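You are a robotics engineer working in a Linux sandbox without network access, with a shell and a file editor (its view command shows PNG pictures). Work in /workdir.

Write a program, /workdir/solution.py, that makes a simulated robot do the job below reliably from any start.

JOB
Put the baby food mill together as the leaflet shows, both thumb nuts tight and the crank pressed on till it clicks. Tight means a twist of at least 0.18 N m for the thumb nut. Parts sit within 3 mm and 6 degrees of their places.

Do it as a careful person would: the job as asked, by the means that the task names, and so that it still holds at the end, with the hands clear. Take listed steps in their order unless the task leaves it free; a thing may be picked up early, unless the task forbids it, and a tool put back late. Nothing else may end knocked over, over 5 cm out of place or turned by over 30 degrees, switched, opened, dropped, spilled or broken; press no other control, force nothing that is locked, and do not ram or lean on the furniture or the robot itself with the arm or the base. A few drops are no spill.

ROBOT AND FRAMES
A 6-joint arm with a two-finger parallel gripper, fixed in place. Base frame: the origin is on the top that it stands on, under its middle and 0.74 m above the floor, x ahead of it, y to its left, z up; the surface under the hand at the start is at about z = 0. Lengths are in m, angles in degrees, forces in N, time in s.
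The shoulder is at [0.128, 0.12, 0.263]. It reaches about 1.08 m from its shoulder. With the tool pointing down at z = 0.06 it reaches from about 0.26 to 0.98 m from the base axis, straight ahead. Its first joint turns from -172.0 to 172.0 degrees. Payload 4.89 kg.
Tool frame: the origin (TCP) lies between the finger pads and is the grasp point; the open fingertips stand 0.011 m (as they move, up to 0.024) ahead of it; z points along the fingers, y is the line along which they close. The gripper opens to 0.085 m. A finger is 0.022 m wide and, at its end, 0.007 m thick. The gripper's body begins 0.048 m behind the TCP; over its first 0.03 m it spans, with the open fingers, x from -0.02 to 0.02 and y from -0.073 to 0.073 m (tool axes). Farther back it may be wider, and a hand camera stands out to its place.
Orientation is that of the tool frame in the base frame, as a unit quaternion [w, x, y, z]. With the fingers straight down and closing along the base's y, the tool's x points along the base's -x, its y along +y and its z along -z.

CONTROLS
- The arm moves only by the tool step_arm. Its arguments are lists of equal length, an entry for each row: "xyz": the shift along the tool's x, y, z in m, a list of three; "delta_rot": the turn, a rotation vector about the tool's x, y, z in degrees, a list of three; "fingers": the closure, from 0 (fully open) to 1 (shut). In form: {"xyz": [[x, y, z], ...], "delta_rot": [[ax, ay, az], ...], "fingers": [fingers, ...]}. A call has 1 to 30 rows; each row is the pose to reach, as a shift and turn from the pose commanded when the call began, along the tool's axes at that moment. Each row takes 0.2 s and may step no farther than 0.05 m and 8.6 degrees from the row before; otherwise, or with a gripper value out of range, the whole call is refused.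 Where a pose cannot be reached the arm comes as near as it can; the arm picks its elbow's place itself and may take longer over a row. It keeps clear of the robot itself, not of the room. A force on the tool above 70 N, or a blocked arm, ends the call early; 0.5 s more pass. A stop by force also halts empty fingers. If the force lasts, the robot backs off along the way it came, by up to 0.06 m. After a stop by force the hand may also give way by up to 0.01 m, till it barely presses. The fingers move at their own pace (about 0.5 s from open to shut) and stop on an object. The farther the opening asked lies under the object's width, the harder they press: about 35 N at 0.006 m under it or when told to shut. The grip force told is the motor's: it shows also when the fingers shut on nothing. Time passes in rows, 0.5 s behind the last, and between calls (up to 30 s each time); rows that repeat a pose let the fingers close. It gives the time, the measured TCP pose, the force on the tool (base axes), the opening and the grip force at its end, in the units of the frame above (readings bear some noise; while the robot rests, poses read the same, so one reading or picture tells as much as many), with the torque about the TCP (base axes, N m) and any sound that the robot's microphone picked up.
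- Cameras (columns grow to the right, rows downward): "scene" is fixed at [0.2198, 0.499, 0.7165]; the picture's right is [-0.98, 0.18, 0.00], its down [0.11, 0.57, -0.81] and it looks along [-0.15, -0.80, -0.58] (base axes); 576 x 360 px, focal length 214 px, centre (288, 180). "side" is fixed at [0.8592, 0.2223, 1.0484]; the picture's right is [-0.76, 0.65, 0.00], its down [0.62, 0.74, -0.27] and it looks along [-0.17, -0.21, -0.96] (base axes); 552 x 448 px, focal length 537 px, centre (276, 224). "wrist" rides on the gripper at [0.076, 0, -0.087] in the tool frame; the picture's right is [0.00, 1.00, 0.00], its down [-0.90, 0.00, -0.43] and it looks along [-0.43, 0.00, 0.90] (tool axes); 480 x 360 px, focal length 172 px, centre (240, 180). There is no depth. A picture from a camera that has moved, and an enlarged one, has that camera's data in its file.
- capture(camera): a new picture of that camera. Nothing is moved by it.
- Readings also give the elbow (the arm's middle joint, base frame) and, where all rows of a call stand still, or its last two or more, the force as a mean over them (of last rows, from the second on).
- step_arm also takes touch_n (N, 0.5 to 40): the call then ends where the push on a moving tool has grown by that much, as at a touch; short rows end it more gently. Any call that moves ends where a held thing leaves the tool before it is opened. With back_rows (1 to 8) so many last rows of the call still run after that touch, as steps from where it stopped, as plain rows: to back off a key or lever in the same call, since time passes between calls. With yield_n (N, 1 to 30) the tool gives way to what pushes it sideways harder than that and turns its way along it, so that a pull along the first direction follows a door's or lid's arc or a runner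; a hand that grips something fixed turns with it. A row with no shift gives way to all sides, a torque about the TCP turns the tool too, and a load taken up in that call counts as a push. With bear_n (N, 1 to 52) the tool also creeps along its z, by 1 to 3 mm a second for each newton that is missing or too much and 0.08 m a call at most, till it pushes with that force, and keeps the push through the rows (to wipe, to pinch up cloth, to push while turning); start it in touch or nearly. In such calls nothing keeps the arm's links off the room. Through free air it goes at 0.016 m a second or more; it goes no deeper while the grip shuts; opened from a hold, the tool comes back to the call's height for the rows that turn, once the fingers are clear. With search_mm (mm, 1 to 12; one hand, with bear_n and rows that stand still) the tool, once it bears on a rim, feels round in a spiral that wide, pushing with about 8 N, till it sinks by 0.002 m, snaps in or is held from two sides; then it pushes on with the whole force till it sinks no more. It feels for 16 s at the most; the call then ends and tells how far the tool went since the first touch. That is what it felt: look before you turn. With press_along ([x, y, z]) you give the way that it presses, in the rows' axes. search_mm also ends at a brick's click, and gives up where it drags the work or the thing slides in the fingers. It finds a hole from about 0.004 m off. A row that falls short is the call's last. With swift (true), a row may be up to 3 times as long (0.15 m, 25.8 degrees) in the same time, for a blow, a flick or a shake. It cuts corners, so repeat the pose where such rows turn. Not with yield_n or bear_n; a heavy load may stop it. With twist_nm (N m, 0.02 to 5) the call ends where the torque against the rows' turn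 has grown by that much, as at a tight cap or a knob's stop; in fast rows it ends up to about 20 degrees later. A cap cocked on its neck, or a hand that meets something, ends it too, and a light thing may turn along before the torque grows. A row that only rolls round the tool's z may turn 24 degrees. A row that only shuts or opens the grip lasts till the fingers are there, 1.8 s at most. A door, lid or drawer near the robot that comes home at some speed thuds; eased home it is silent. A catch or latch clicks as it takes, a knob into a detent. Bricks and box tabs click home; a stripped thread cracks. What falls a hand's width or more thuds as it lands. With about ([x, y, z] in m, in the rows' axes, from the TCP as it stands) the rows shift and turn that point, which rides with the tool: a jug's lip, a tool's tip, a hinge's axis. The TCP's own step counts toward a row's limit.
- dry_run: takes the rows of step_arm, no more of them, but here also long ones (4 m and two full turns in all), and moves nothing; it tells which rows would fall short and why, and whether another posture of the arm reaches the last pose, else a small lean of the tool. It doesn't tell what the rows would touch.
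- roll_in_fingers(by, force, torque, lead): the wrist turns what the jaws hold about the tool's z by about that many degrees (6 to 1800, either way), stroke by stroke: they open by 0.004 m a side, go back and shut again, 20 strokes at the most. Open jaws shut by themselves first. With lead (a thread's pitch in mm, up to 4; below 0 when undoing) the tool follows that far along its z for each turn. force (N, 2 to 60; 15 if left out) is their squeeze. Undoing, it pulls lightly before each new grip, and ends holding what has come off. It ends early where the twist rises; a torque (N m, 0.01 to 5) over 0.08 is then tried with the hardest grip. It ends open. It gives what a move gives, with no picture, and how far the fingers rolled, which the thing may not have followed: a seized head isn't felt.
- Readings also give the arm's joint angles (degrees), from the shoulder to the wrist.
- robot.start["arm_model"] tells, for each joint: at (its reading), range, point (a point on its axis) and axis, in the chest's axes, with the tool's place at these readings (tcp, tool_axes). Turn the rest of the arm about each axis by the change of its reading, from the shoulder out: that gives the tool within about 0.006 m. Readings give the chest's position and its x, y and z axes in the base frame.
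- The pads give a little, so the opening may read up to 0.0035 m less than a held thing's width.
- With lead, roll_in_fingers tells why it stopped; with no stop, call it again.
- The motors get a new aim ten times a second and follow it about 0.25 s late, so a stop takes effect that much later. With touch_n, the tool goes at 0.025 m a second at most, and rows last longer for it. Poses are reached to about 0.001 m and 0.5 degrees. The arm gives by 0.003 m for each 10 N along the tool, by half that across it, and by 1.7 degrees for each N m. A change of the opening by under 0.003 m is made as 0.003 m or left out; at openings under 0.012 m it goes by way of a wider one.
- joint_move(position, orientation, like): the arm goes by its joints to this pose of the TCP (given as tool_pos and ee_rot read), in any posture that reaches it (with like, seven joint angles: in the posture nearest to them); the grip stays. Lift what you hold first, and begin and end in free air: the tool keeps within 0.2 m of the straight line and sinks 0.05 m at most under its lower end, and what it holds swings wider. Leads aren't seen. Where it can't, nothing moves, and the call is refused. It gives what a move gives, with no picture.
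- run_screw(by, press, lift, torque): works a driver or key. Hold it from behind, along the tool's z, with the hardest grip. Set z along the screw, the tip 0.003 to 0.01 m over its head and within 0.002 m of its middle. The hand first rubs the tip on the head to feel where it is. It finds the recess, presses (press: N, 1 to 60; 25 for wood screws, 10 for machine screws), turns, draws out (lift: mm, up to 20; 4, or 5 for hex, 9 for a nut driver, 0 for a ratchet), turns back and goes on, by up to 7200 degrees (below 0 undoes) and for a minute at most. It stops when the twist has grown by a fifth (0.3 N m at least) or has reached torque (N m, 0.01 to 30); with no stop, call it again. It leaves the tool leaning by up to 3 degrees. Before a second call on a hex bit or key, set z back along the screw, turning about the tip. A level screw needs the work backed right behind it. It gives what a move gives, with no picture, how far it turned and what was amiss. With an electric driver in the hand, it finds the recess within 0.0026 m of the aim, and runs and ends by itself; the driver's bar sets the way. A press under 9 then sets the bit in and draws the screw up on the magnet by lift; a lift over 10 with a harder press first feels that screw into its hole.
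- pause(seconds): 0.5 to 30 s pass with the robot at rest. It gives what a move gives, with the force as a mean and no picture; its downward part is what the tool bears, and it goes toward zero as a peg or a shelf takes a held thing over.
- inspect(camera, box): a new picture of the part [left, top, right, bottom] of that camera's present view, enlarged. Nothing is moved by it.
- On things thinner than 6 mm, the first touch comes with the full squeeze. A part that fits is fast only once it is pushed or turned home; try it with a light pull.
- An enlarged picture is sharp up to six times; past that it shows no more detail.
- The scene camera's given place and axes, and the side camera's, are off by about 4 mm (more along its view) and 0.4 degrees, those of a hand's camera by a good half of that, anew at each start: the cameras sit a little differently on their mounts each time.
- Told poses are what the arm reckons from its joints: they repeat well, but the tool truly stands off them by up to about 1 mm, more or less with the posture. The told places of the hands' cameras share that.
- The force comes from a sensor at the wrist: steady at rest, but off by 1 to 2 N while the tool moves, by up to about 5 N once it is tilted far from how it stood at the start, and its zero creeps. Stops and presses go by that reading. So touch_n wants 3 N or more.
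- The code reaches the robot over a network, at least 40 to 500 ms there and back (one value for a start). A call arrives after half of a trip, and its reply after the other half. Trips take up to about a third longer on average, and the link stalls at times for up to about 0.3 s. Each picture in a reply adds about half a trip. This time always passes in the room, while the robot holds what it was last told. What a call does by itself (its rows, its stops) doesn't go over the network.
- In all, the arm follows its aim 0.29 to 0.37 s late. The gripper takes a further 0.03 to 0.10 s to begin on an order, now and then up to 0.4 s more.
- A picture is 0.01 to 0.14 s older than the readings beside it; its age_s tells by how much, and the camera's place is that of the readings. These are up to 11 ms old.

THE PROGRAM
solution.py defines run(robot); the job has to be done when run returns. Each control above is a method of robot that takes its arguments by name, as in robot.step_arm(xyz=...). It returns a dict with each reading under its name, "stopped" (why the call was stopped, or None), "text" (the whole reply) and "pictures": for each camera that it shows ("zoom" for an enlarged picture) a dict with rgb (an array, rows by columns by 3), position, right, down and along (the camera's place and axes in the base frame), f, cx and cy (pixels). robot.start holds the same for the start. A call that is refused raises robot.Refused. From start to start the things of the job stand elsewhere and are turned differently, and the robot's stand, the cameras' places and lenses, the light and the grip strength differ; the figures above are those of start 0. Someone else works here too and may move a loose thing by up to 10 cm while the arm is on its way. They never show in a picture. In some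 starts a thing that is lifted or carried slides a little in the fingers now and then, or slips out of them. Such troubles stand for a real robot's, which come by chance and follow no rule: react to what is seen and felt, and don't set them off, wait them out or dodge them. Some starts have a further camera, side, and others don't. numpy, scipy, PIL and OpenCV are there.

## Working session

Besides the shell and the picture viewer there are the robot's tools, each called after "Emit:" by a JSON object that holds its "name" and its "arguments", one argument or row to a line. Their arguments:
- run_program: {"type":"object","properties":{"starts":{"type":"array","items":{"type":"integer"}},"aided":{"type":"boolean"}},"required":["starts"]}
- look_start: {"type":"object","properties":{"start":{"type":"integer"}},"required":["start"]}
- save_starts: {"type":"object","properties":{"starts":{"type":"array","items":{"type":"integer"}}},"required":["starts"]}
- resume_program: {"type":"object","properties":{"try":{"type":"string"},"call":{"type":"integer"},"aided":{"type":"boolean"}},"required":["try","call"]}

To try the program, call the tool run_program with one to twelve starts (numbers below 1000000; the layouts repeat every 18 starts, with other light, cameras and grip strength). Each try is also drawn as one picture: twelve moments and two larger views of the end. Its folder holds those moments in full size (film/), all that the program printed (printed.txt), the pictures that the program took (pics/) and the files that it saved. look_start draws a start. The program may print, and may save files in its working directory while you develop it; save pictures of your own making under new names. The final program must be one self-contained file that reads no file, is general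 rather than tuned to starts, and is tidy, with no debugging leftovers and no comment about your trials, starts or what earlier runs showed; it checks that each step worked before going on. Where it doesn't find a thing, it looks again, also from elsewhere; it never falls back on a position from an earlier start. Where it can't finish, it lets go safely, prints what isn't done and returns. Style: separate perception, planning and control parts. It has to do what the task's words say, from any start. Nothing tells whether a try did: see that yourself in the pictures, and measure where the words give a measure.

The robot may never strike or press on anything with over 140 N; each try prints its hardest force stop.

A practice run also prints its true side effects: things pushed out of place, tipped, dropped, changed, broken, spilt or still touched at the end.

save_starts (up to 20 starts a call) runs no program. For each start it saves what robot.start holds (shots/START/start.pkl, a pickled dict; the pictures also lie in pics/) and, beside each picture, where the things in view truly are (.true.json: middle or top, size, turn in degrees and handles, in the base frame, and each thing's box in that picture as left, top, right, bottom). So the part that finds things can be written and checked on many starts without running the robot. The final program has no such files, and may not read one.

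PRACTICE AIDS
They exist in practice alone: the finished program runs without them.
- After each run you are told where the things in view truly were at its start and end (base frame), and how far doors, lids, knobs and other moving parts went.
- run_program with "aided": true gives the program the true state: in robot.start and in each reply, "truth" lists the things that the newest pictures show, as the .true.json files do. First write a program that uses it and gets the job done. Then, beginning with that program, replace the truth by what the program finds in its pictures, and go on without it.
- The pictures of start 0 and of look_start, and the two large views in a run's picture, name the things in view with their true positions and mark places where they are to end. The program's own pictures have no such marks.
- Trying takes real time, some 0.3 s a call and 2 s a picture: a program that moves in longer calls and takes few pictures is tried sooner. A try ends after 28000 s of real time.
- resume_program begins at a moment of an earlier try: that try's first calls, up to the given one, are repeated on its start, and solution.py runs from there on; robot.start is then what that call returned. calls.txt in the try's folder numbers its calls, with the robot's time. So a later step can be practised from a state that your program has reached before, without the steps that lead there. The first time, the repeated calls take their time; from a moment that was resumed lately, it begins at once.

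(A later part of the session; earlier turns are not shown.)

View /workdir/dev/a.png

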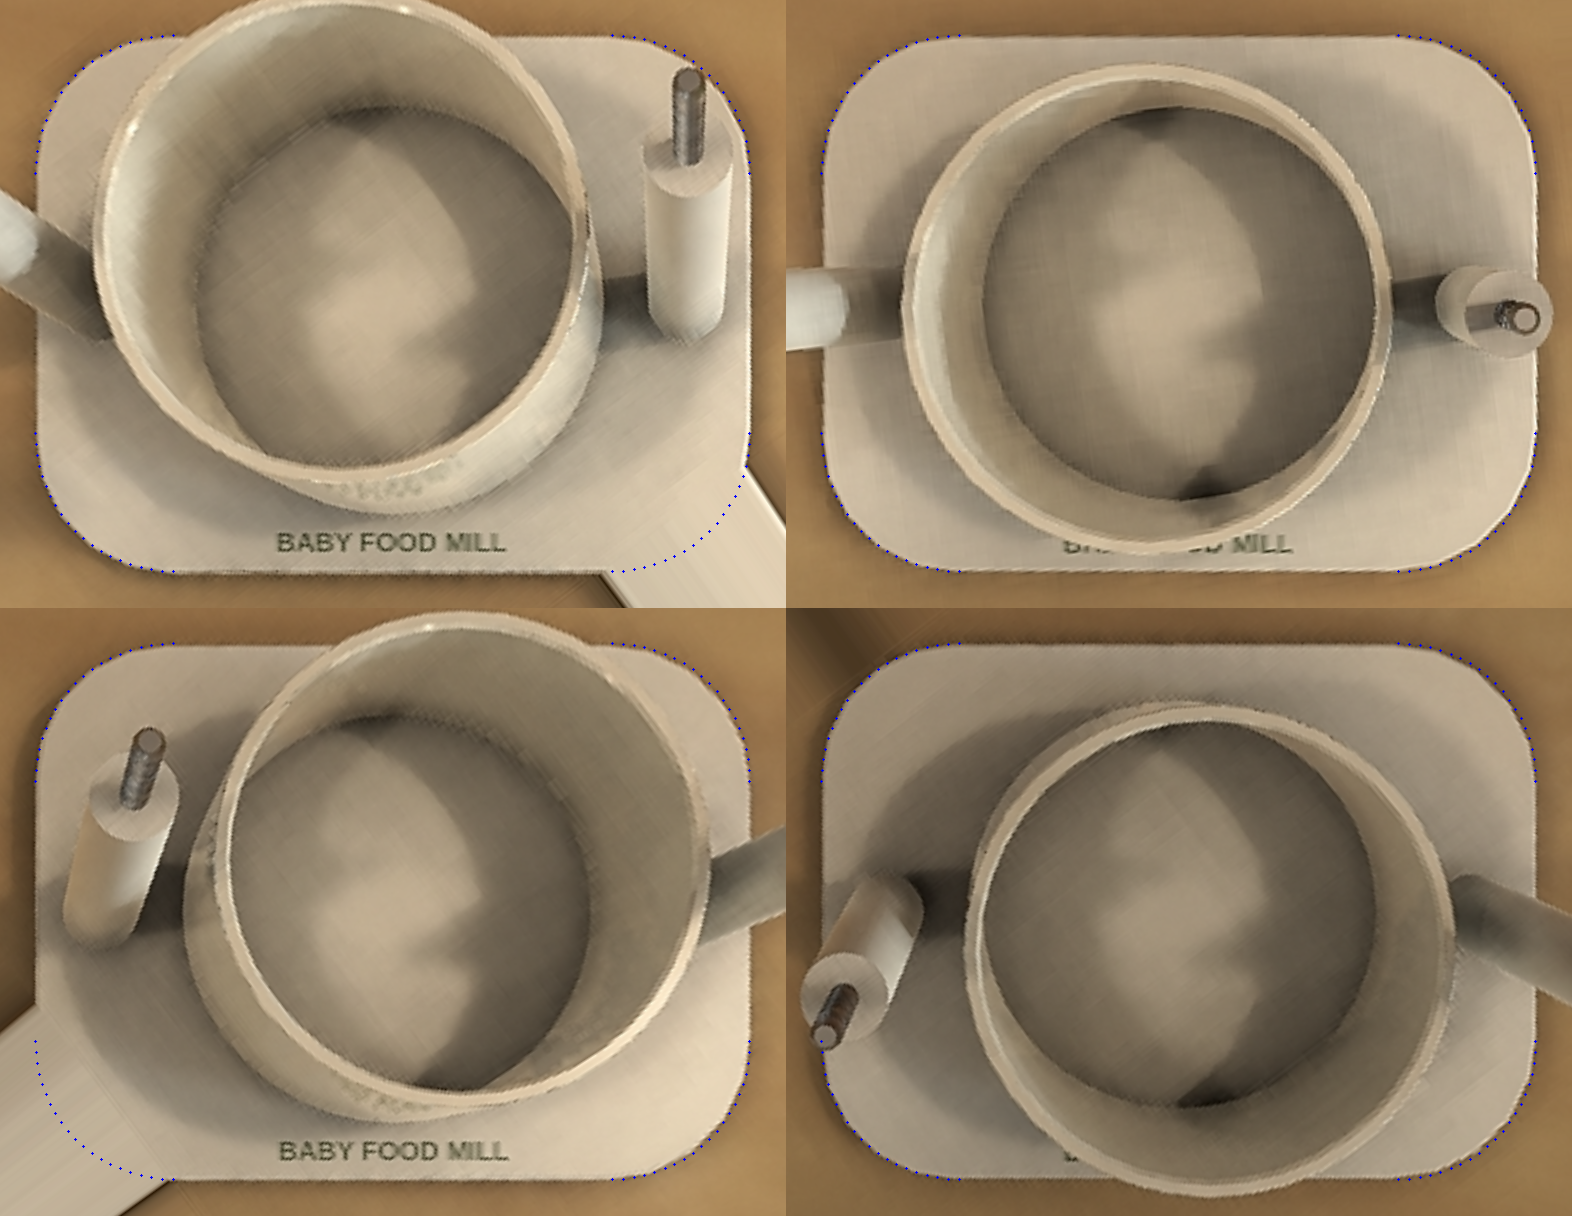

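```bash
cd /workdir; ls; ls dev dev/src; wc -l dev/src/*.py; cat dev/src/10_geometry.py
```

```text
dev
pics
runs
shots
solution.py
start0
dev:
a.png
b.png
brief.py
build.sh
calls.py
cals.pkl
cals2.pkl
col.py
dims.py
e1.py
e2.py
e3.py
footer.py
g.py
l.sh
leaf.py
lib.py
list.py
m.py
m_scene0.png
m_scene1.png
m_side0.png
m_side1.png
m_wrist0.png
m_wrist1.png
mont.py
nutfit.py
o
old_fit.py
pads.py
pads2.py
pads3.py
src
sub.py
t1.py
t2.py
t_find.py
xlib.py

dev/src:
10_geometry.py
20_parts.py
30_fit.py
35_find.py
40_eyes.py
50_plan.py
60_arm.py
70_job.py
  195 dev/src/10_geometry.py
  196 dev/src/20_parts.py
  197 dev/src/30_fit.py
  111 dev/src/35_find.py
  140 dev/src/40_eyes.py
  187 dev/src/50_plan.py
   67 dev/src/60_arm.py
  171 dev/src/70_job.py
 1264 total
"""Puts a baby food mill together: hopper, sieve disc, paddle, sleeve, bridge bar, two thumb nuts and crank.

The parts are found with the wrist camera, by their colours and by fitting their edges to its pictures.
"""
import itertools
from dataclasses import dataclass
from functools import cached_property

import cv2
import numpy as np
from scipy.spatial import cKDTree
from scipy.spatial.transform import Rotation


class Mishap(Exception):
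    """Something went wrong that another attempt may mend."""


# =====================================================================================
# Geometry: a pose is a 4 x 4 matrix; lengths are in m and angles in degrees
# =====================================================================================

X, Y, Z = np.eye(3)
MM = 0.001


def shift(x=0.0, y=0.0, z=0.0):
    pose = np.eye(4)
    pose[:3, 3] = x, y, z
    return pose


def turn(axis, degrees=1.0):
    pose = np.eye(4)
    pose[:3, :3] = Rotation.from_rotvec(np.radians(degrees) * np.asarray(axis, float)).as_matrix()
    return pose


def inverse(pose):
    result = np.eye(4)
    result[:3, :3] = pose[:3, :3].T
    result[:3, 3] = -pose[:3, :3].T @ pose[:3, 3]
    return result


def apply(pose, points):
    return np.asarray(points, float) @ pose[:3, :3].T + pose[:3, 3]


def placed(pose, position):
    """The same orientation at another position."""
    result = pose.copy()
    result[:3, 3] = position
    return result


def nudge(amounts):
    """The pose for a shift (first three amounts) and a rotation vector (last three)."""
    return placed(turn(amounts[3:6]), amounts[:3])


def rotation_vector(pose):
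    return np.degrees(Rotation.from_matrix(pose[:3, :3]).as_rotvec())


def between(a, b, share):
    """The pose that lies this share of the straight way from a to b."""
    return placed(a @ turn(rotation_vector(inverse(a) @ b), share), a[:3, 3] + share * (b[:3, 3] - a[:3, 3]))


def strides(a, b, length, angle):
    """How many strides of that length and angle lie between two poses."""
    return max(norm(b[:3, 3] - a[:3, 3]) / length, norm(rotation_vector(inverse(a) @ b)) / angle)


def heading(vector):
    return float(np.degrees(np.arctan2(vector[1], vector[0])))


def tilt_of(pose):
    return float(np.degrees(np.arccos(np.clip(pose[2, 2], -1, 1))))


def wrap(degrees, period=360.0):
    return (degrees + period / 2) % period - period / 2


def norm(vectors):
    return np.linalg.norm(vectors, axis=-1)


def unit(vectors):
    return vectors / np.maximum(norm(vectors), 1e-12)[..., None]


def ramp(values, low, high):
    return np.clip((values - low) / (high - low), 0, 1)


class Mesh:
    """Closed shells made of flat convex faces, each shell in one colour, with the edges between the faces."""

    CREASE = np.cos(np.radians(28))

    def __init__(self, *coloured):
        self.shells = [(colour, shell) for colour, *shells in coloured for shell in shells]
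        vertices, faces, colours = [], [], []
        for colour, (points, polygons) in self.shells:
            faces += [[len(vertices) + i for i in polygon] for polygon in polygons]
            colours += [colour] * len(polygons)
            vertices += list(points)
        self.vertices = points = np.array(vertices, float)
        self.normals = unit(np.array([np.cross(points[face], np.roll(points[face], -1, 0)).sum(0) for face in faces]))
        self.anchors = points[[face[0] for face in faces]]
        fans = np.array([(face[0], face[k], face[k + 1], i)
                         for i, face in enumerate(faces) for k in range(1, len(face) - 1)])
        self.triangles, self.owners = fans[:, :3], fans[:, 3]
        self.colours = np.array(colours)[self.owners]
        sides = {}
        for i, face in enumerate(faces):
            for a, b in zip(face, face[1:] + face[:1]):
                sides.setdefault((min(a, b), max(a, b)), []).append(i)
        self.edges = np.array(list(sides))
        self.flanks = np.array([(pair[0], pair[-1]) for pair in sides.values()])
        bend = (self.normals[self.flanks[:, 0]] * self.normals[self.flanks[:, 1]]).sum(1)
        self.creased = (bend < self.CREASE) | (self.flanks[:, 0] == self.flanks[:, 1])

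    def joined(self, other, pose):
        """This mesh with another one fixed to it at a pose."""
        moved = [(colour, (apply(pose, points), polygons)) for colour, (points, polygons) in other.shells]
        return Mesh(*self.shells, *moved)

    def facing(self, to_camera):
        eye = inverse(to_camera)[:3, 3]
        return ((eye - self.anchors) * self.normals).sum(1) > 0

    def drawn_edges(self, to_camera):
        """The edges that a line drawing from this side would hold, hidden ones included."""
        front = self.facing(to_camera)[self.flanks]
        return self.edges[(front[:, 0] != front[:, 1]) | (front[:, 0] & self.creased)]

    def front_triangles(self, to_camera):
        """The camera-frame corners and the colours of the triangles that face a camera."""
        front = self.facing(to_camera)[self.owners]
        return apply(to_camera, self.vertices)[self.triangles[front]], self.colours[front]

    def scatter(self, spacing):
        """Points spread over the surface, with the triangles that they lie on."""
        corners = self.vertices[self.triangles]
        areas = norm(np.cross(corners[:, 1] - corners[:, 0], corners[:, 2] - corners[:, 0])) / 2
        chance = np.random.default_rng(0)
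        which = chance.choice(len(areas), int(8 * areas.sum() / spacing ** 2), p=areas / areas.sum())
        points = (corners[which] * chance.dirichlet(np.ones(3), len(which))[:, :, None]).sum(1)
        keep = np.unique(np.round(points / spacing), axis=0, return_index=True)[1]
        return points[keep], which[keep]


def lathe(profile, x=0.0, sides=32, closed=False):
    """A turned shell from (radius, height) pairs in mm, bottom to top along the outside; a ring if closed."""
    angles = np.arange(sides) * 2 * np.pi / sides
    points = [(x + r * np.cos(a), r * np.sin(a), z) for r, z in profile for a in angles]
    rings = len(profile)
    polygons = [[i * sides + k, i * sides + (k + 1) % sides,
                 (i + 1) % rings * sides + (k + 1) % sides, (i + 1) % rings * sides + k]
                for i in range(rings if closed else rings - 1) for k in range(sides)]
    if not closed:
        polygons += [list(range(sides))[::-1], list(range((rings - 1) * sides, rings * sides))]
    return np.array(points) * MM, polygons


def prism(outline, low, high, pose=np.eye(4)):
    """An upright shell over a convex, counter-clockwise outline in mm."""
    n = len(outline)
    points = [(x, y, z) for z in (low, high) for x, y in outline]
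    polygons = [[k, (k + 1) % n, n + (k + 1) % n, n + k] for k in range(n)]
    return apply(pose, np.array(points) * MM), polygons + [list(range(n))[::-1], list(range(n, 2 * n))]


def block(xs, ys, zs, pose=np.eye(4)):
    (x0, x1), (y0, y1) = sorted(xs), sorted(ys)
    return prism([(x0, y0), (x1, y0), (x1, y1), (x0, y1)], *zs, pose)


def mouth(radius, x, z, sides=24):
    """The mouth of an upright hole: one face that shows as a circle."""
    angles = np.arange(sides) * 2 * np.pi / sides
    return np.array([(x + radius * np.cos(a), radius * np.sin(a), z) for a in angles]) * MM, [list(range(sides))]


def rounded(half_x, half_y, radius, steps=5):
    """The outline of a rectangle with round corners."""
    corners = [(1, 1), (-1, 1), (-1, -1), (1, -1)]
    return [(sx * (half_x - radius) + radius * np.cos(a), sy * (half_y - radius) + radius * np.sin(a))
            for i, (sx, sy) in enumerate(corners) for a in np.linspace(i, i + 1, steps + 1) * np.pi / 2]
```

```bash
cd /workdir; cat dev/src/20_parts.py
```

```text
# =====================================================================================
# Models: the hand, the parts of the mill, and the leaflet's steps
# =====================================================================================

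PALE, GREEN, ORANGE, DARK = range(4)
DOWN = turn(Y, 180)
FULL_GAP = 0.085
SPARE_GAP = 0.014
STUD_X = 82


def camera_mount():
    """The wrist camera's design pose in the tool frame."""
    cos, sin = np.cos(np.radians(25.5)), np.sin(np.radians(25.5))
    return np.array([[0, -cos, -sin, 0.0757], [1, 0, 0, 0], [0, -sin, cos, -0.0864], [0, 0, 0, 1]])


MOUNT = camera_mount()
OPEN_PADS = Mesh((DARK, *[block((-10.92, 10.92), (side * near, side * far), (-25.93, 7.92))
                          for side in (-1, 1) for near, far in ((42.62, 44.14), (44.14, 49.23))]))


def fingertip(gap):
    """How far the fingertips stand ahead of the TCP at this opening."""
    return np.sqrt(0.0575 ** 2 - (gap / 2 - 0.0057) ** 2) - 0.033


def finger_spans(gap):
    """The x, y and z spans in mm, in the tool frame, of boxes round the pads and the links that carry them."""
    inner, tip = gap / 2 / MM, fingertip(gap) / MM
    one = [((-11, 11), (inner, inner + 7.5), (tip - 38, tip)),
           ((-14, 14), (inner + 2, inner + 15), (tip - 45, tip - 28)),
           ((-20, 20), (inner, inner + 32), (tip - 70, tip - 42))]
    return one + [(xs, (-ys[1], -ys[0]), zs) for xs, ys, zs in one]


BODY_SPANS = [((-20, 20), (-73, 73), (-78, -48)), ((-42, 42), (-73, 73), (-160, -70)),
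              ((40, 105), (-32, 32), (-130, -68))]


def hand_mesh(gap):
    """What the wrist camera sees of the hand."""
    palm = [((-36, 36), (-40, 40), (-100, -66)), ((-20, 20), (-80, 80), (-100, -55))]
    return Mesh((DARK, *[block(*spans) for spans in finger_spans(gap) + palm]))


@dataclass(eq=False)
class Grasp:
    """The tool's pose in a part's frame, the width between the pads, and how much it is to be avoided."""

    tool: np.ndarray
    width: float
    cost: float


def grasps_from_above(tip, width, yaws, pitches=(0, 10, -10, 20, -20), lean=0):
    """Grasps across y with the fingertips down at a point (mm), turned by each yaw about the part's axis."""
    width *= MM
    return [Grasp(turn(Z, yaw) @ shift(*np.array(tip) * MM) @ turn(X, lean) @ DOWN @ turn(Z, flip)
                  @ shift(z=-0.011 * abs(np.sin(np.radians(pitch)))) @ turn(Y, pitch) @ shift(z=-fingertip(width)),
                  width, abs(pitch) / 10)
            for yaw in yaws for flip in (0, 180) for pitch in pitches]


def grasps_aslant(middle, width, reach, yaws, slants=(30, 45, 60, 75, 90)):
    """Grasps across y round a point (mm), slanted from the part's axis; they serve to stand a lying part up."""
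    width *= MM
    result = []
    for yaw, slant, flip in itertools.product(yaws, slants, (0, 180)):
        cos, sin = np.cos(np.radians(slant)), np.sin(np.radians(slant))
        depth = (reach * MM - 0.005 * cos) / sin
        frame = shift(*np.array(middle) * MM) @ turn(Z, yaw) @ DOWN @ turn(Y, slant)
        result.append(Grasp(frame @ shift(0.006 if cos > 0.1 else 0, 0, depth - fingertip(width)) @ turn(Z, flip),
                            width, 3 + abs(slant - 45) / 15))
    return result


@dataclass(eq=False)
class Kind:
    """A kind of thing: its shape, the turn after which it looks the same (0 if round), and how to take it."""

    name: str
    mesh: Mesh
    period: float
    grasps: tuple = ()
    tumbles: tuple = ()

    @cached_property
    def size(self):
        return float(np.ptp(self.mesh.vertices, axis=0).max())

    @cached_property
    def middle(self):
        return (self.mesh.vertices.min(0) + self.mesh.vertices.max(0)) / 2

    @cached_property
    def cloud(self):
        """Points that stand for its surface when clearances are reckoned."""
        spacing = float(np.clip(self.size / 30, 0.004, 0.012))
        corners = np.unique(np.round(self.mesh.vertices / spacing * 2), axis=0, return_index=True)[1]
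        return np.concatenate([self.mesh.scatter(spacing)[0], self.mesh.vertices[corners]])

    @cached_property
    def rests(self):
        """The poses in which it can stand or lie on a level top with its middle over the origin, upright first."""
        turned = [(pose, apply(pose, self.mesh.vertices)) for pose in (np.eye(4), *self.tumbles)]
        return [placed(pose, [*-apply(pose, self.middle)[:2], -points[:, 2].min()]) for pose, points in turned]


@dataclass(eq=False)
class Thing:
    kind: Kind
    pose: np.ndarray

    @property
    def middle(self):
        return apply(self.pose, self.kind.middle)

    @property
    def cloud(self):
        return apply(self.pose, self.kind.cloud)


ANY_YAW = tuple(range(0, 360, 15))
HALF_YAWS = ANY_YAW[:12]

LEAFLET = Kind("leaflet", Mesh((
    PALE, block((-210.5, 210.5), (0, 300), (-3, 0), shift(0, -0.0965, 0.004) @ turn(X, 59.7)),
    block((-205, 205), (-90, 96.5), (0, 3)))), 360)

POT = Kind("pot", Mesh((
    PALE, prism(rounded(100, 75, 38.5), 0, 11.2),
    lathe([(58.8, 11.2), (58.8, 65.5), (55, 65.5), (55, 11.2)], sides=48, closed=True),
    *[lathe([(9.3, 11.2), (9.3, 112)], x, 24) for x in (-STUD_X, STUD_X)],
    *[lathe([(3, 112), (3, 140.5), (2, 142)], x, 16) for x in (-STUD_X, STUD_X)])), 180)

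HOPPER = Kind("hopper", Mesh(
    (GREEN, lathe([(38, 0), (48, 0), (48, 14), (66.4, 65), (63.6, 65), (45, 14), (45, 3), (38, 3)], 0, 48, True),
     *[block((side * 65, side * 102), (-13, 13), (53, 65)) for side in (-1, 1)],
     *[mouth(3.5, x, 65) for x in (-STUD_X, STUD_X)])), 180,
    grasps_from_above((0, 58, 46), 2.7, [base + yaw for base in (0, 180) for yaw in range(-45, 46, 15)],
                      (0, 10, -10), lean=-20))

DISC = Kind("sieve disc", Mesh((
    PALE, lathe([(44, 0), (44, 2)], sides=48), lathe([(6, 2), (6, 16.4), (4.5, 18)], sides=24))), 0,
    grasps_from_above((0, 0, 4), 12, HALF_YAWS))

PADDLE = Kind("paddle", Mesh((
    PALE, lathe([(11, 0), (11, 30)], sides=24), lathe([(4, 30), (4, 84.5), (2.2, 88)], sides=16),
    *[block((8.7, 37.2), (-18, 18), (-2, 2), turn(Z, yaw) @ shift(z=0.013) @ turn(X, -35)) for yaw in (0, 180)])), 180,
    grasps_from_above((0, 0, 56), 8, HALF_YAWS))

SLEEVE = Kind("sleeve", Mesh((ORANGE, lathe([(9.5, 0), (9.5, 29)]), mouth(4.3, 0, 29))), 0,
              grasps_from_above((0, 0, 12), 19, HALF_YAWS))

BAR = Kind("bridge bar", Mesh((
    PALE, block((-100, 100), (-12, 12), (0, 8)), mouth(4.5, 0, 8), *[mouth(3.5, x, 8) for x in (-STUD_X, STUD_X)])), 180,
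    grasps_from_above((0, 0, 1.8), 24, [0], (0, 8, -8, 16, -16)))

NUT = Kind("thumb nut", Mesh((
    GREEN, lathe([(8, 0), (8, 5)], sides=24), lathe([(14.3, 5), (14.2, 14.2), (13.87, 15.2), (13.12, 16)]),
    mouth(3.25, 0, 16))), 0,
    grasps_from_above((0, 0, 3.5), 28, HALF_YAWS))

CRANK = Kind("crank", Mesh(
    (ORANGE, lathe([(11, 0), (11, 18), (9, 20)]), block((8, 49), (-8, 8), (1, 7.5)), lathe([(8, 1), (8, 7.5)], 49, 24)),
    (PALE, lathe([(5.8, 7.5), (10.5, 16), (10.5, 37.5), (8.5, 40)], 49))), 360,
    grasps_from_above((0, 0, 4), 22, [0]) + grasps_aslant((49, 0, 28), 21, 8.5, (90, -90)),
    (turn(X, 90), turn(X, -90)))


@dataclass(eq=False)
class Step:
    """One part's place in the pot's frame (mm), with the rises from there at which it meets its guide and is clear."""

    name: str
    kind: Kind
    seat: tuple
    entry: float
    clear: float
    yaws: tuple
    guide: Kind = POT
    lean: float = 30


STEPS = (
    Step("hopper on the studs", HOPPER, (0, 0, 59), 0.030, 0.095, (0, 180)),
    Step("sieve disc in the hopper", DISC, (0, 0, 62), 0.011, 0.090, ANY_YAW, HOPPER),
    Step("paddle on the disc's peg", PADDLE, (0, 0, 64), 0.016, 0.088, (0, 180), DISC),
    Step("sleeve on the shaft", SLEEVE, (0, 0, 94), 0.058, 0.080, ANY_YAW, PADDLE),
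    Step("bridge bar on the studs", BAR, (0, 0, 124), 0.028, 0.050, (0, 180)),
    Step("first thumb nut tight", NUT, (STUD_X, 0, 132), 0.010, 0.035, ANY_YAW, lean=2),
    Step("second thumb nut tight", NUT, (-STUD_X, 0, 132), 0.010, 0.035, ANY_YAW, lean=2),
    Step("crank pressed on", CRANK, (0, 0, 137), 0.015, 0.040, (0, 180), PADDLE, 2),
)
```

```bash
cd /workdir; cat dev/src/50_plan.py dev/src/60_arm.py
```

```text
# =====================================================================================
# Planning: postures, clearances, paths and grasps
# =====================================================================================

BACK_OFF = 0.06
LIFT = 0.035


@dataclass
class Posture:
    stretch: float
    roll: float
    swerve: float
    limbs: list


class Linkage:
    """The arm's links, for the posture (elbow up) in which it holds the tool at a pose."""

    FULL_STRETCH = 0.985

    def __init__(self, start):
        model = start["arm_model"]
        base, shoulder, _, elbow, wrist, knuckle, flange = np.array(model["point"])
        side, link_axis, tool_axis = np.array(model["axis"])[[1, 5, 6]]
        self.base = base + start["chest position"]
        self.offsets = [(point - base) @ side for point in (shoulder, elbow, knuckle)]
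        self.upper, self.fore = norm(np.cross([elbow - shoulder, wrist - elbow], side))
        self.link = abs((flange - knuckle) @ link_axis)
        self.hand = (model["tcp"] - knuckle) @ tool_axis

    def posture(self, tool):
        along = tool[:3, 2]
        hub = tool[:3, 3] - self.hand * along
        x, y, _ = hub - self.base
        bearing = np.arctan2(y, x) - np.arcsin(min(1.0, self.offsets[2] / np.hypot(x, y)))
        out = np.array([np.cos(bearing), np.sin(bearing), 0])
        side = np.cross(Z, out)
        link = unit(np.cross(along, side))
        wrist = hub - self.link * link - self.offsets[2] * side
        span = norm(wrist - self.base)
        bend = np.arccos(np.clip((self.upper ** 2 + span ** 2 - self.fore ** 2) / (2 * self.upper * span), -1, 1))
        rise = np.arctan2(wrist[2] - self.base[2], (wrist - self.base) @ out) + bend
        elbow = self.base + self.upper * (np.cos(rise) * out + np.sin(rise) * Z)
        limbs = [(self.base + self.offsets[0] * side, elbow + self.offsets[0] * side, 0.056),
                 (elbow, elbow + self.offsets[0] * side, 0.075),
                 (elbow + self.offsets[1] * side, wrist + self.offsets[1] * side, 0.047),
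                 (wrist - 0.01 * side, wrist + self.offsets[2] * side, 0.048),
                 (hub - (self.link + 0.02) * link, hub, 0.048),
                 (hub - 0.02 * along, hub + 0.11 * along, 0.048)]
        roll = np.degrees(np.arctan2(np.cross(tool[:3, 0], link) @ along, -link @ tool[:3, 0]))
        return Posture(span / (self.upper + self.fore), roll, np.degrees(np.arcsin(abs(along @ side))), limbs)

    def within_reach(self, tool):
        """The pose, drawn in toward the base as far as the arm needs."""
        inward = shift(*unit((self.base - tool[:3, 3]) * [1, 1, 0]) * 0.004)
        for _ in range(150):
            if self.posture(tool).stretch <= self.FULL_STRETCH:
                break
            tool = inward @ tool
        return tool


class Planner:
    """Plans among the things as they stand now. Slack is the room to spare beyond each body's own margin."""

    def __init__(self, linkage, things):
        self.linkage, self.things = linkage, things
        self.points = np.concatenate([thing.cloud for thing in things] + [[[0, 0, -1.0]]])
        self.tree = cKDTree(self.points)
        self.costs = {}

    def slack(self, tool, gap, load=None):
        """The least slack of hand, arm and load to the things; -1 if any of them would be too near the table."""
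        spans = np.array(finger_spans(gap) + BODY_SPANS) * MM
        margins = np.array([0.002] * 6 + [0.006] * 3)
        centres, halves = spans.mean(2), np.ptp(spans, axis=2) / 2
        if (apply(tool, centres)[:, 2] - halves @ np.abs(tool[2, :3]) < margins - 0.0012).any():
            return -1.0
        local = apply(inverse(tool), self.points)
        local = local[norm(local - [0.01, 0, -0.06]) < 0.17]
        gaps = norm(np.maximum(np.abs(local[:, None] - centres) - halves, 0)) - margins
        least = gaps.min(initial=0.04)
        for a, b, radius in self.linkage.posture(tool).limbs:
            if min(a[2], b[2]) < radius + 0.015:
                return -1.0
            points = self.points[self.points[:, 2] > min(a[2], b[2]) - radius - 0.06] - a
            share = np.clip(points @ (b - a) / norm(b - a) ** 2, 0, 1)
            least = min(least, norm(points - share[:, None] * (b - a)).min(initial=1) - radius - 0.012)
        if load is not None:
            carried = apply(tool @ load.pose, load.kind.cloud[::2])
            least = min(least, self.tree.query(carried, distance_upper_bound=0.05)[0].min() - 0.003,
                        carried[:, 2].min())
        return float(least)

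    def arch(self, start, goal, height):
        """Three runs of poses: up from the start to a height, across with the wrist unwinding, and down to the goal."""
        def line(a, b):
            return [between(a, b, share) for share in np.linspace(0, 1, int(strides(a, b, 0.02, 6)) + 2)]

        tops = [self.linkage.within_reach(placed(pose, [*pose[:2, 3], max(height, pose[2, 3])])) for pose in (start, goal)]
        rolls = [self.linkage.posture(pose).roll for pose in tops]
        unrolled = [pose @ turn(Z, -roll) for pose, roll in zip(tops, rolls)]
        bearings = np.unwrap([heading(pose[:3, 3]) for pose in tops], period=360)
        ahead = [turn(Z, -bearing) @ pose for pose, bearing in zip(unrolled, bearings)]
        count = int(max(strides(*unrolled, 0.02, 6), abs(rolls[1] - rolls[0]) / 6)) + 2
        across = [turn(Z, np.interp(share, (0, 1), bearings)) @ between(*ahead, share)
                  @ turn(Z, np.interp(share, (0, 1), rolls)) for share in np.linspace(0, 1, count)]
        return [[self.linkage.within_reach(pose) for pose in run] for run in (line(start, tops[0]), across, line(tops[1], goal))]

    def path(self, start, goal, gap, load=None):
        """The lowest clear way between two poses of the tool."""
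        floor = min(0.0, self.slack(start, gap, load), self.slack(goal, gap, load)) - 0.002
        best, best_slack = None, floor
        for height in np.arange(min(start[2, 3], goal[2, 3], 0.5), 0.53, 0.03):
            up, across, down = self.arch(start, goal, height)
            if any(self.slack(pose, gap, load) < floor for pose in up + down):
                continue
            least = min(self.slack(pose, gap, load) for pose in across)
            if least > best_slack + 0.002:
                best, best_slack = up + across + down, least
            if least > 0.022:
                break
        if best is None:
            raise Mishap("no clear way for the arm")
        return best

    def cost(self, tool, width, rise):
        """How awkward it is to come to a grasp along the fingers and to lift from it; infinite if it can't be done."""
        key = np.round(tool[:3] * [50, 50, 50, 500]).astype(int).tobytes()
        if key not in self.costs:
            self.costs[key] = self.reckon_cost(tool, width, rise)
        return self.costs[key]

    def reckon_cost(self, tool, width, rise):
        poses = [tool, tool @ shift(z=-BACK_OFF / 2), tool @ shift(z=-BACK_OFF), shift(z=rise) @ tool]
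        postures = [self.linkage.posture(pose) for pose in poses]
        stretch, roll = max(posture.stretch for posture in postures), abs(postures[0].roll)
        if stretch > Linkage.FULL_STRETCH or roll > 165 or postures[0].swerve > 62 or tilt_of(tool) < 105:
            return np.inf
        least = 1.0
        for pose in poses:
            least = min(least, self.slack(pose, width + SPARE_GAP))
            if least < 0:
                return np.inf
        return 3 * ramp(-least, -0.012, 0) + 3 * ramp(stretch, 0.94, 0.985) + (roll / 110) ** 2

    def free_spot(self, kind, corners):
        """The clearest spot for setting a part down, between places that are known to be on the table."""
        spots = np.array([a + share * (b - a) for a, b in itertools.combinations(corners, 2)
                          for share in np.linspace(0, 1, 9)]) * [1, 1, 0]
        room = cKDTree(self.points * [1, 1, 0]).query(spots)[0] - kind.size / 2
        away = norm(spots - self.linkage.base * [1, 1, 0])
        return spots[np.argmax(np.minimum(room, 0.10) - 0.5 * np.maximum(away - 0.72, 0))]

    def transfer(self, thing, seats, step, corners):
        """The grasp with which to take a part next, and its goal: one of its seats, or a rest from which to regrasp."""
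        grasps = thing.kind.grasps

        def costs_at(pose, rise=LIFT):
            return np.array([self.cost(pose @ grasp.tool, grasp.width, rise) for grasp in grasps])

        own = np.array([grasp.cost for grasp in grasps])
        picking = costs_at(thing.pose) + own
        seating = np.array([costs_at(seat, step.clear) for seat in seats])
        seating[:, [tilt_of(grasp.tool) < 180 - step.lean for grasp in grasps]] = np.inf
        goals, onward = list(seats), seating
        if not np.isfinite(picking + seating).any():
            spot = self.free_spot(thing.kind, corners)
            rests = [shift(*spot) @ turn(Z, yaw) @ rest for rest in thing.kind.rests for yaw in range(0, 360, 30)]
            resting = np.array([costs_at(rest) for rest in rests])
            goals += rests
            for _ in range(3):
                leaving = (resting + own + onward.min(0)).min(1)
                onward = np.concatenate([seating, resting + leaving[:, None] + 6])
        total = picking + onward
        if not np.isfinite(total).any():
            raise Mishap(f"no way to take the {thing.kind.name}")
        goal, grasp = np.unravel_index(total.argmin(), total.shape)
        return grasps[grasp], goals[goal], goal < len(seats)

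    def vantage(self, point, distance, yaw=0.0, tilt=5.0):
        """A pose of the tool from which the camera has a point in the clear part of its picture."""
        tool = turn(Z, heading(point) + yaw) @ turn(Y, tilt) @ DOWN
        sight = apply(tool @ MOUNT, distance * unit(np.array([0, -0.2, 1])))
        return self.linkage.within_reach(placed(tool, point - sight))

# =====================================================================================
# Control: moving the arm and the fingers
# =====================================================================================

MOST_ROWS = 30


class Arm:
    """Sends rows of poses. Rows count from the commanded pose, so that is tracked beside the measured one."""

    def __init__(self, robot):
        self.robot = robot
        self.closure = 0.0
        self.read(robot.start)

    def read(self, reply, aim=None):
        w, x, y, z = reply["ee_rot"]
        self.tool = shift(*reply["tool_pos"])
        self.tool[:3, :3] = Rotation.from_quat([x, y, z, w]).as_matrix()
        self.gap = float(np.clip(reply["finger_gap"], 0, FULL_GAP))
        self.force, self.moment = np.array(reply["contact_force"]), np.array(reply["moment"])
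        self.stopped, self.text = reply["stopped"], reply["text"]
        self.aim = self.tool if aim is None or self.stopped else between(aim, self.tool, 0.25)

    def send(self, poses, **options):
        """Go through poses a row each; tells whether all of them were gone through."""
        for first in range(0, len(poses), MOST_ROWS):
            batch = poses[first:first + MOST_ROWS]
            rows = [inverse(self.aim) @ pose for pose in batch]
            self.read(self.robot.step_arm(xyz=[row[:3, 3].tolist() for row in rows],
                                          delta_rot=[rotation_vector(row).tolist() for row in rows],
                                          fingers=[self.closure] * len(rows), **options), batch[-1])
            if self.stopped:
                return False
        return True

    def follow(self, path, stride=0.04):
        """Go along a path through free air, easing in and out."""
        path = [self.aim, *path]
        marks = np.cumsum([0] + [strides(a, b, stride, 7) + 1e-6 for a, b in zip(path, path[1:])])
        count = int(marks[-1]) + 4 if marks[-1] > 1 else 2
        paces = np.minimum(np.minimum(np.arange(1, count + 1), np.arange(count, 0, -1) - 0.5) / 3, 1)
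        places = np.interp(np.cumsum(paces) / paces.sum() * marks[-1], marks, np.arange(len(path)))
        rows = [between(path[int(place)], path[min(int(place) + 1, len(path) - 1)], place % 1) for place in places]
        if not self.send(rows + rows[-1:]):
            raise Mishap(f"a move ended early: {self.stopped}")

    def feel(self, goal, touch, edges=(0.0,)):
        """Go straight to a pose until a touch, slowest near the edges (distances before the goal); tells what is left."""
        start = self.aim
        length = left = max(norm(goal[:3, 3] - start[:3, 3]), 1e-4)
        rows = []
        while left > 0:
            left -= np.clip(0.5 * np.abs(left - np.array(edges)).min() - 0.001, 0.001, 0.005)
            rows.append(between(start, goal, min(1.0, 1 - left / length)))
        self.send(rows, touch_n=touch)
        return float((goal[:3, 3] - self.tool[:3, 3]) @ (goal[:3, 3] - start[:3, 3]) / length)

    def set_gap(self, gap):
        """Set the opening that the next rows carry."""
        self.closure = float(np.clip(1 - gap / FULL_GAP, 0, 1))

    def grip(self, gap):
        """Open or shut the fingers on the spot."""
        self.set_gap(gap)
        self.send([self.aim])
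```

```bash
cd /workdir; cat dev/src/70_job.py dev/footer.py
```

```text
# =====================================================================================
# The job
# =====================================================================================

KINDS = (LEAFLET, POT, HOPPER, DISC, BAR, CRANK, PADDLE, SLEEVE, NUT, NUT)
ATTEMPTS = 8


class Job:
    def __init__(self, robot):
        self.arm = Arm(robot)
        self.eyes = Eyes(robot, self.arm)
        self.linkage = Linkage(robot.start)
        self.mill = Thing(POT, np.eye(4))
        self.seated = {POT: np.eye(4)}
        self.corners = []
        self.grasp = None

    def planner(self, but=None):
        return Planner(self.linkage, [thing for thing in self.eyes.things if thing is not but])

    def travel(self, goal):
        gap = max(self.arm.gap, FULL_GAP * (1 - self.arm.closure))
        self.arm.follow(self.planner().path(self.arm.aim, goal, gap, self.eyes.held))

    # ---- finding things ----

    def search(self, stations, wanted):
        """Look from one station after another until the wanted things are found; tells whether they were."""
        self.arm.set_gap(FULL_GAP)
        for station in stations:
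            if not any(thing in self.eyes.lost for thing in wanted):
                return True
            self.travel(station)
            self.eyes.take_stock(self.eyes.look())
        return not any(thing in self.eyes.lost for thing in wanted)

    def survey(self):
        """Calibrate the camera, then find the tall things from high up and the small ones from lower down."""
        leaflet, parts = Thing(LEAFLET, np.eye(4)), [Thing(kind, np.eye(4)) for kind in KINDS[2:]]
        self.arm.set_gap(FULL_GAP)
        self.arm.follow([placed(self.arm.aim, [*self.arm.aim[:2, 3], 0.5])])
        bearing = heading(self.arm.aim[:3, 3])
        high = [turn(Z, bearing + offset) @ shift(0.55, 0, 0.6) @ turn(Y, 18) @ DOWN for offset in (0, -35, 35, -70, 70)]
        for station in high:
            self.travel(station)
            if self.eyes.calibrate():
                break
        self.eyes.lost = [leaflet, self.mill]
        self.search(high, [leaflet, self.mill])
        self.eyes.lost += parts
        bearing = heading(self.mill.middle)
        self.search([turn(Z, bearing + offset) @ shift(0.76, 0, 0.38) @ DOWN for offset in (-20, -40, 5, 30)], parts)
        self.corners = [thing.middle for thing in self.eyes.things if thing.kind is not LEAFLET]

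    def recover_lost(self):
        """Look for the things that are no longer where they were."""
        for thing in list(self.eyes.lost):
            near = thing.middle * [1, 1, 0]
            planner = self.planner()
            stations = [planner.vantage(near, 0.40, yaw) for yaw in (0, 80, -80)]
            stations += [planner.vantage(apply(turn(Z, offset), near), 0.48) for offset in (-22, 22)]
            stations += [planner.vantage(near * 0.7, 0.55, yaw) for yaw in (60, -60)]
            if not self.search(stations, [thing]):
                raise Mishap(f"the {thing.kind.name} is not to be seen")

    # ---- taking and putting down ----

    def pick(self, thing, grasp):
        self.arm.set_gap(grasp.width + SPARE_GAP)
        self.travel(thing.pose @ grasp.tool @ shift(z=-BACK_OFF))
        self.eyes.expect(thing, 0.005)
        self.arm.follow([thing.pose @ grasp.tool @ shift(z=-0.035)])
        if self.arm.feel(thing.pose @ grasp.tool, 5) > 0.003:
            raise Mishap(f"the fingers met something on their way to the {thing.kind.name}")
        self.eyes.expect(thing, 0.002)
        self.arm.grip(0)
        self.grasp = grasp
        self.eyes.take(thing)
        self.arm.follow([shift(z=LIFT) @ self.arm.aim], 0.015)

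    def release(self):
        self.arm.grip(self.grasp.width + SPARE_GAP)
        self.eyes.let_go()
        self.arm.follow([self.arm.aim @ shift(z=-BACK_OFF)], 0.02)

    def put_down(self, rest):
        thing = self.eyes.held
        self.travel(shift(z=LIFT) @ rest @ inverse(thing.pose))
        self.eyes.fit_held([self.eyes.look_at_held()])
        self.arm.follow([shift(z=0.01) @ rest @ inverse(thing.pose)])
        self.arm.feel(shift(z=-0.002) @ rest @ inverse(thing.pose), 4)
        self.release()
        self.eyes.expect(thing, 0.006)

    # ---- seating ----

    def seats(self, step):
        x, y, z = np.array(step.seat) * MM
        dx, dy, _ = self.seated[step.guide][:3, 3]
        return [shift(x + dx, y + dy, z) @ turn(Z, yaw) for yaw in step.yaws]

    def over(self, seat, rise):
        return shift(z=rise) @ self.mill.pose @ seat @ inverse(self.eyes.held.pose)

    def sight(self, seat):
        views = [self.eyes.look(self.mill.cloud), self.eyes.look_at_held()]
        if not self.eyes.fit_held(views):
            raise Mishap("held part not seen")
        if not self.eyes.fit_mill(views, self.mill, seat[:3, 3]):
            self.eyes.lose(self.mill)
            raise Mishap("mill not seen")

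    def insert(self, step, seat):
        self.travel(self.over(seat, step.clear))
        self.sight(seat)
        self.arm.follow([self.over(seat, step.clear), self.over(seat, step.entry + 0.007)], 0.02)
        self.sight(seat)
        self.arm.follow([self.over(seat, step.entry + 0.004)])
        return self.arm.feel(self.over(seat, -0.004), 6, (0.005, step.entry + 0.003)) - 0.004

    def attempt(self, step):
        self.recover_lost()
        thing = min((thing for thing in self.eyes.things if thing.kind is step.kind), key=lambda thing: norm(thing.middle))
        while True:
            seats = [self.mill.pose @ seat for seat in self.seats(step)]
            grasp, goal, final = self.planner(thing).transfer(thing, seats, step, self.corners)
            self.pick(thing, grasp)
            if final:
                break
            self.put_down(goal)
        seat = inverse(self.mill.pose) @ goal
        left = self.insert(step, seat)
        print(step.name, "left", left)
        if step.kind is NUT:
            for _ in range(3):
                self.arm.read(self.arm.robot.roll_in_fingers(by=1800, torque=0.25, lead=1.0))
                if "twist" in self.arm.text:
                    break
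        if step.kind is CRANK:
            for force in (10, 20, 30, 45):
                self.arm.send([self.arm.aim] * 8, bear_n=force)
            self.arm.send([self.arm.aim] * 8, bear_n=2)
        self.release()
        views = [self.eyes.look(self.mill.cloud), self.eyes.look(apply(self.mill.pose @ seat, step.kind.cloud))]
        pose = self.eyes.fit_seated(views, self.mill, thing, seat)
        pose = seat if pose is None else shift(*pose[:2, 3], seat[2, 3]) @ turn(Z, heading(pose[:3, 0]))
        self.eyes.things.remove(thing)
        self.seated[step.kind] = pose
        self.mill.kind = Kind("mill", self.mill.kind.mesh.joined(step.kind.mesh, pose), 360)

    def do(self, step):
        for _ in range(ATTEMPTS):
            try:
                return self.attempt(step)
            except Mishap as mishap:
                print(f"{step.name}: {mishap}")
                if self.eyes.held and "left the tool" in str(mishap):
                    self.eyes.lose(self.eyes.let_go())
                elif self.eyes.held:
                    raise
                self.arm.follow([self.arm.aim @ shift(z=-0.03)])
        raise Mishap("gave up")


def run(robot):
    job = Job(robot)
    job.survey()
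    for step in STEPS:
        job.do(step)


# ---------------- development aids (not part of the final program) ----------------
import pickle as _pk, time as _tm, traceback as _tb, os as _os
_LOG = []; _N = [0]; _T = [0.0]; _CALLS = [0]
def _log(*a):
    with open('log.txt', 'a') as f: f.write('[%d %.0fs] ' % (_CALLS[0], _T[0]) + ' '.join(str(x) for x in a) + '\n')
def _p(T): return '(%.1f %.1f %.1f | yaw %.1f tilt %.1f)' % (*(T[:3, 3] * 1e3), heading(T[:3, 0]), tilt_of(T))
def _v(v): return '[' + ' '.join('%.2f' % x for x in np.array(v) * [1e3, 1e3, 1e3, 1, 1, 1]) + ']'
def _name(mesh):
    for k in (LEAFLET, POT, HOPPER, DISC, PADDLE, SLEEVE, BAR, NUT, CRANK):
        if k.mesh is mesh: return k.name.split()[-1]
    return 'mill'
_refine = refine
def refine(mesh, pose, views, *a, **k):
    new, fit = _refine(mesh, pose, views, *a, **k)
    _N[0] += 1
    _log('  fit#%d' % _N[0], _name(mesh), _p(new), 'd', _v(fit.values), 'sd', _v(fit.spread), 'sup %.2f n %d' % (fit.support, fit.points))
    ims = []
    for v in views:
        im = v.bgr.copy()
        for q in Outline(mesh, inverse(v.pose) @ new, v, 700, 5).pixels: cv2.circle(im, tuple(np.round(q).astype(int)), 1, (255, 0, 0), -1)
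        ims.append(im)
    _os.makedirs('fits', exist_ok=True); cv2.imwrite('fits/%03d_%s.jpg' % (_N[0], _name(mesh)), np.hstack(ims))
    return new, fit
_vinit = View.__init__
def _vi(self, picture, correction):
    _vinit(self, picture, correction); self.bgr = np.ascontiguousarray(np.asarray(picture['rgb'])[:, :, ::-1])
View.__init__ = _vi
def _wrap(cls, name, fmt):
    if not hasattr(cls, name): return
    old = getattr(cls, name)
    def new(self, *a, **k):
        t0 = _tm.process_time()
        try: r = old(self, *a, **k)
        except Mishap as e: _log('MISHAP in', name, e); raise
        msg = fmt(self, r, *a, **k)
        if msg: _log(name, msg, '(%.1fs cpu)' % (_tm.process_time() - t0))
        return r
    setattr(cls, name, new)
_like = likeness
_LAST = [None]
def likeness(view, kind, pose):
    _LAST[0] = _like(view, kind, pose); return _LAST[0]
_wrap(Eyes, 'identify', lambda s, r, kind, *a, **k: '%s like %.2f shown %.2f %s' % (kind.name, *_LAST[0], 'ok' if r is not None else 'REJECTED'))
_wrap(Eyes, 'calibrate', lambda s, r: '%s %s' % (r, _v([*s.correction[:3, 3], *rotation_vector(s.correction)])))
_wrap(Eyes, 'lose', lambda s, r, t: t.kind.name)
_wrap(Eyes, 'fit_seated', lambda s, r, *a, **k: 'NONE' if r is None else _p(r))
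_wrap(Eyes, 'fit_held', lambda s, r, *a, **k: '%s %s' % (r, _p(s.held.pose)))
_wrap(Planner, 'transfer', lambda s, r, thing, *a: '%s pick %s roll %.0f str %.3f -> %s roll %.0f final %s' % (thing.kind.name, _p(thing.pose @ r[0].tool), s.linkage.posture(thing.pose @ r[0].tool).roll, s.linkage.posture(thing.pose @ r[0].tool).stretch, _p(r[1] @ r[0].tool), s.linkage.posture(r[1] @ r[0].tool).roll, r[2]))
_wrap(Planner, 'path', lambda s, r, start, goal, gap, load=None: 'top %.2f n %d slack %.3f' % (max(p[2, 3] for p in r), len(r), min(s.slack(p, gap, load) for p in r[::2])))
_wrap(Arm, 'feel', lambda s, r, *a, **k: 'left %.1f F %s %s' % (r * 1e3, s.force, (s.stopped or '')[:60]))
_wrap(Arm, 'grip', lambda s, r, g: '%.1f -> %.1f F %s' % (g * 1e3, s.gap * 1e3, s.force))
class _Spy:
    def __init__(s, r): s._r = r
    def __getattr__(s, n):
        a = getattr(s._r, n)
        if n in ('start', 'Refused'): return a
        def call(**k):
            _CALLS[0] += 1
            r = a(**k); _T[0] = r.get('t', _T[0])
            _pk.dump((n, k, r), open('calls.pkl', 'ab'))
            extra = [l for l in r['text'].split('\n') if n not in ('capture', 'inspect') and l.split(':')[0] not in ('t', 'tool_pos', 'ee_rot', 'contact_force', 'mean force', 'moment', 'finger_gap', 'grip_force', 'joint angles', 'elbow', 'chest position', 'chest axes') and not l.startswith('joints allow') and 'changed by as much as was asked' not in l]
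            if extra or n == 'roll_in_fingers' or 'bear_n' in k or 'twist_nm' in k: _log('  >>', n, {q: w for q, w in k.items() if q not in ('xyz', 'delta_rot', 'fingers')}, r['tool_pos'], 'gap', r['finger_gap'], 'F', r['contact_force'], 'M', r['moment'], ' / '.join(extra))
            return r
        return call
_print = print
def print(*a): _log('PRINT', *a); _print(*a)
_run = run
def run(robot):
    _pk.dump(robot.start, open('calls.pkl', 'wb'))
    try: _run(_Spy(robot))
    except Exception: _log(_tb.format_exc()); _print(_tb.format_exc()[-600:])
    _log('END')
```

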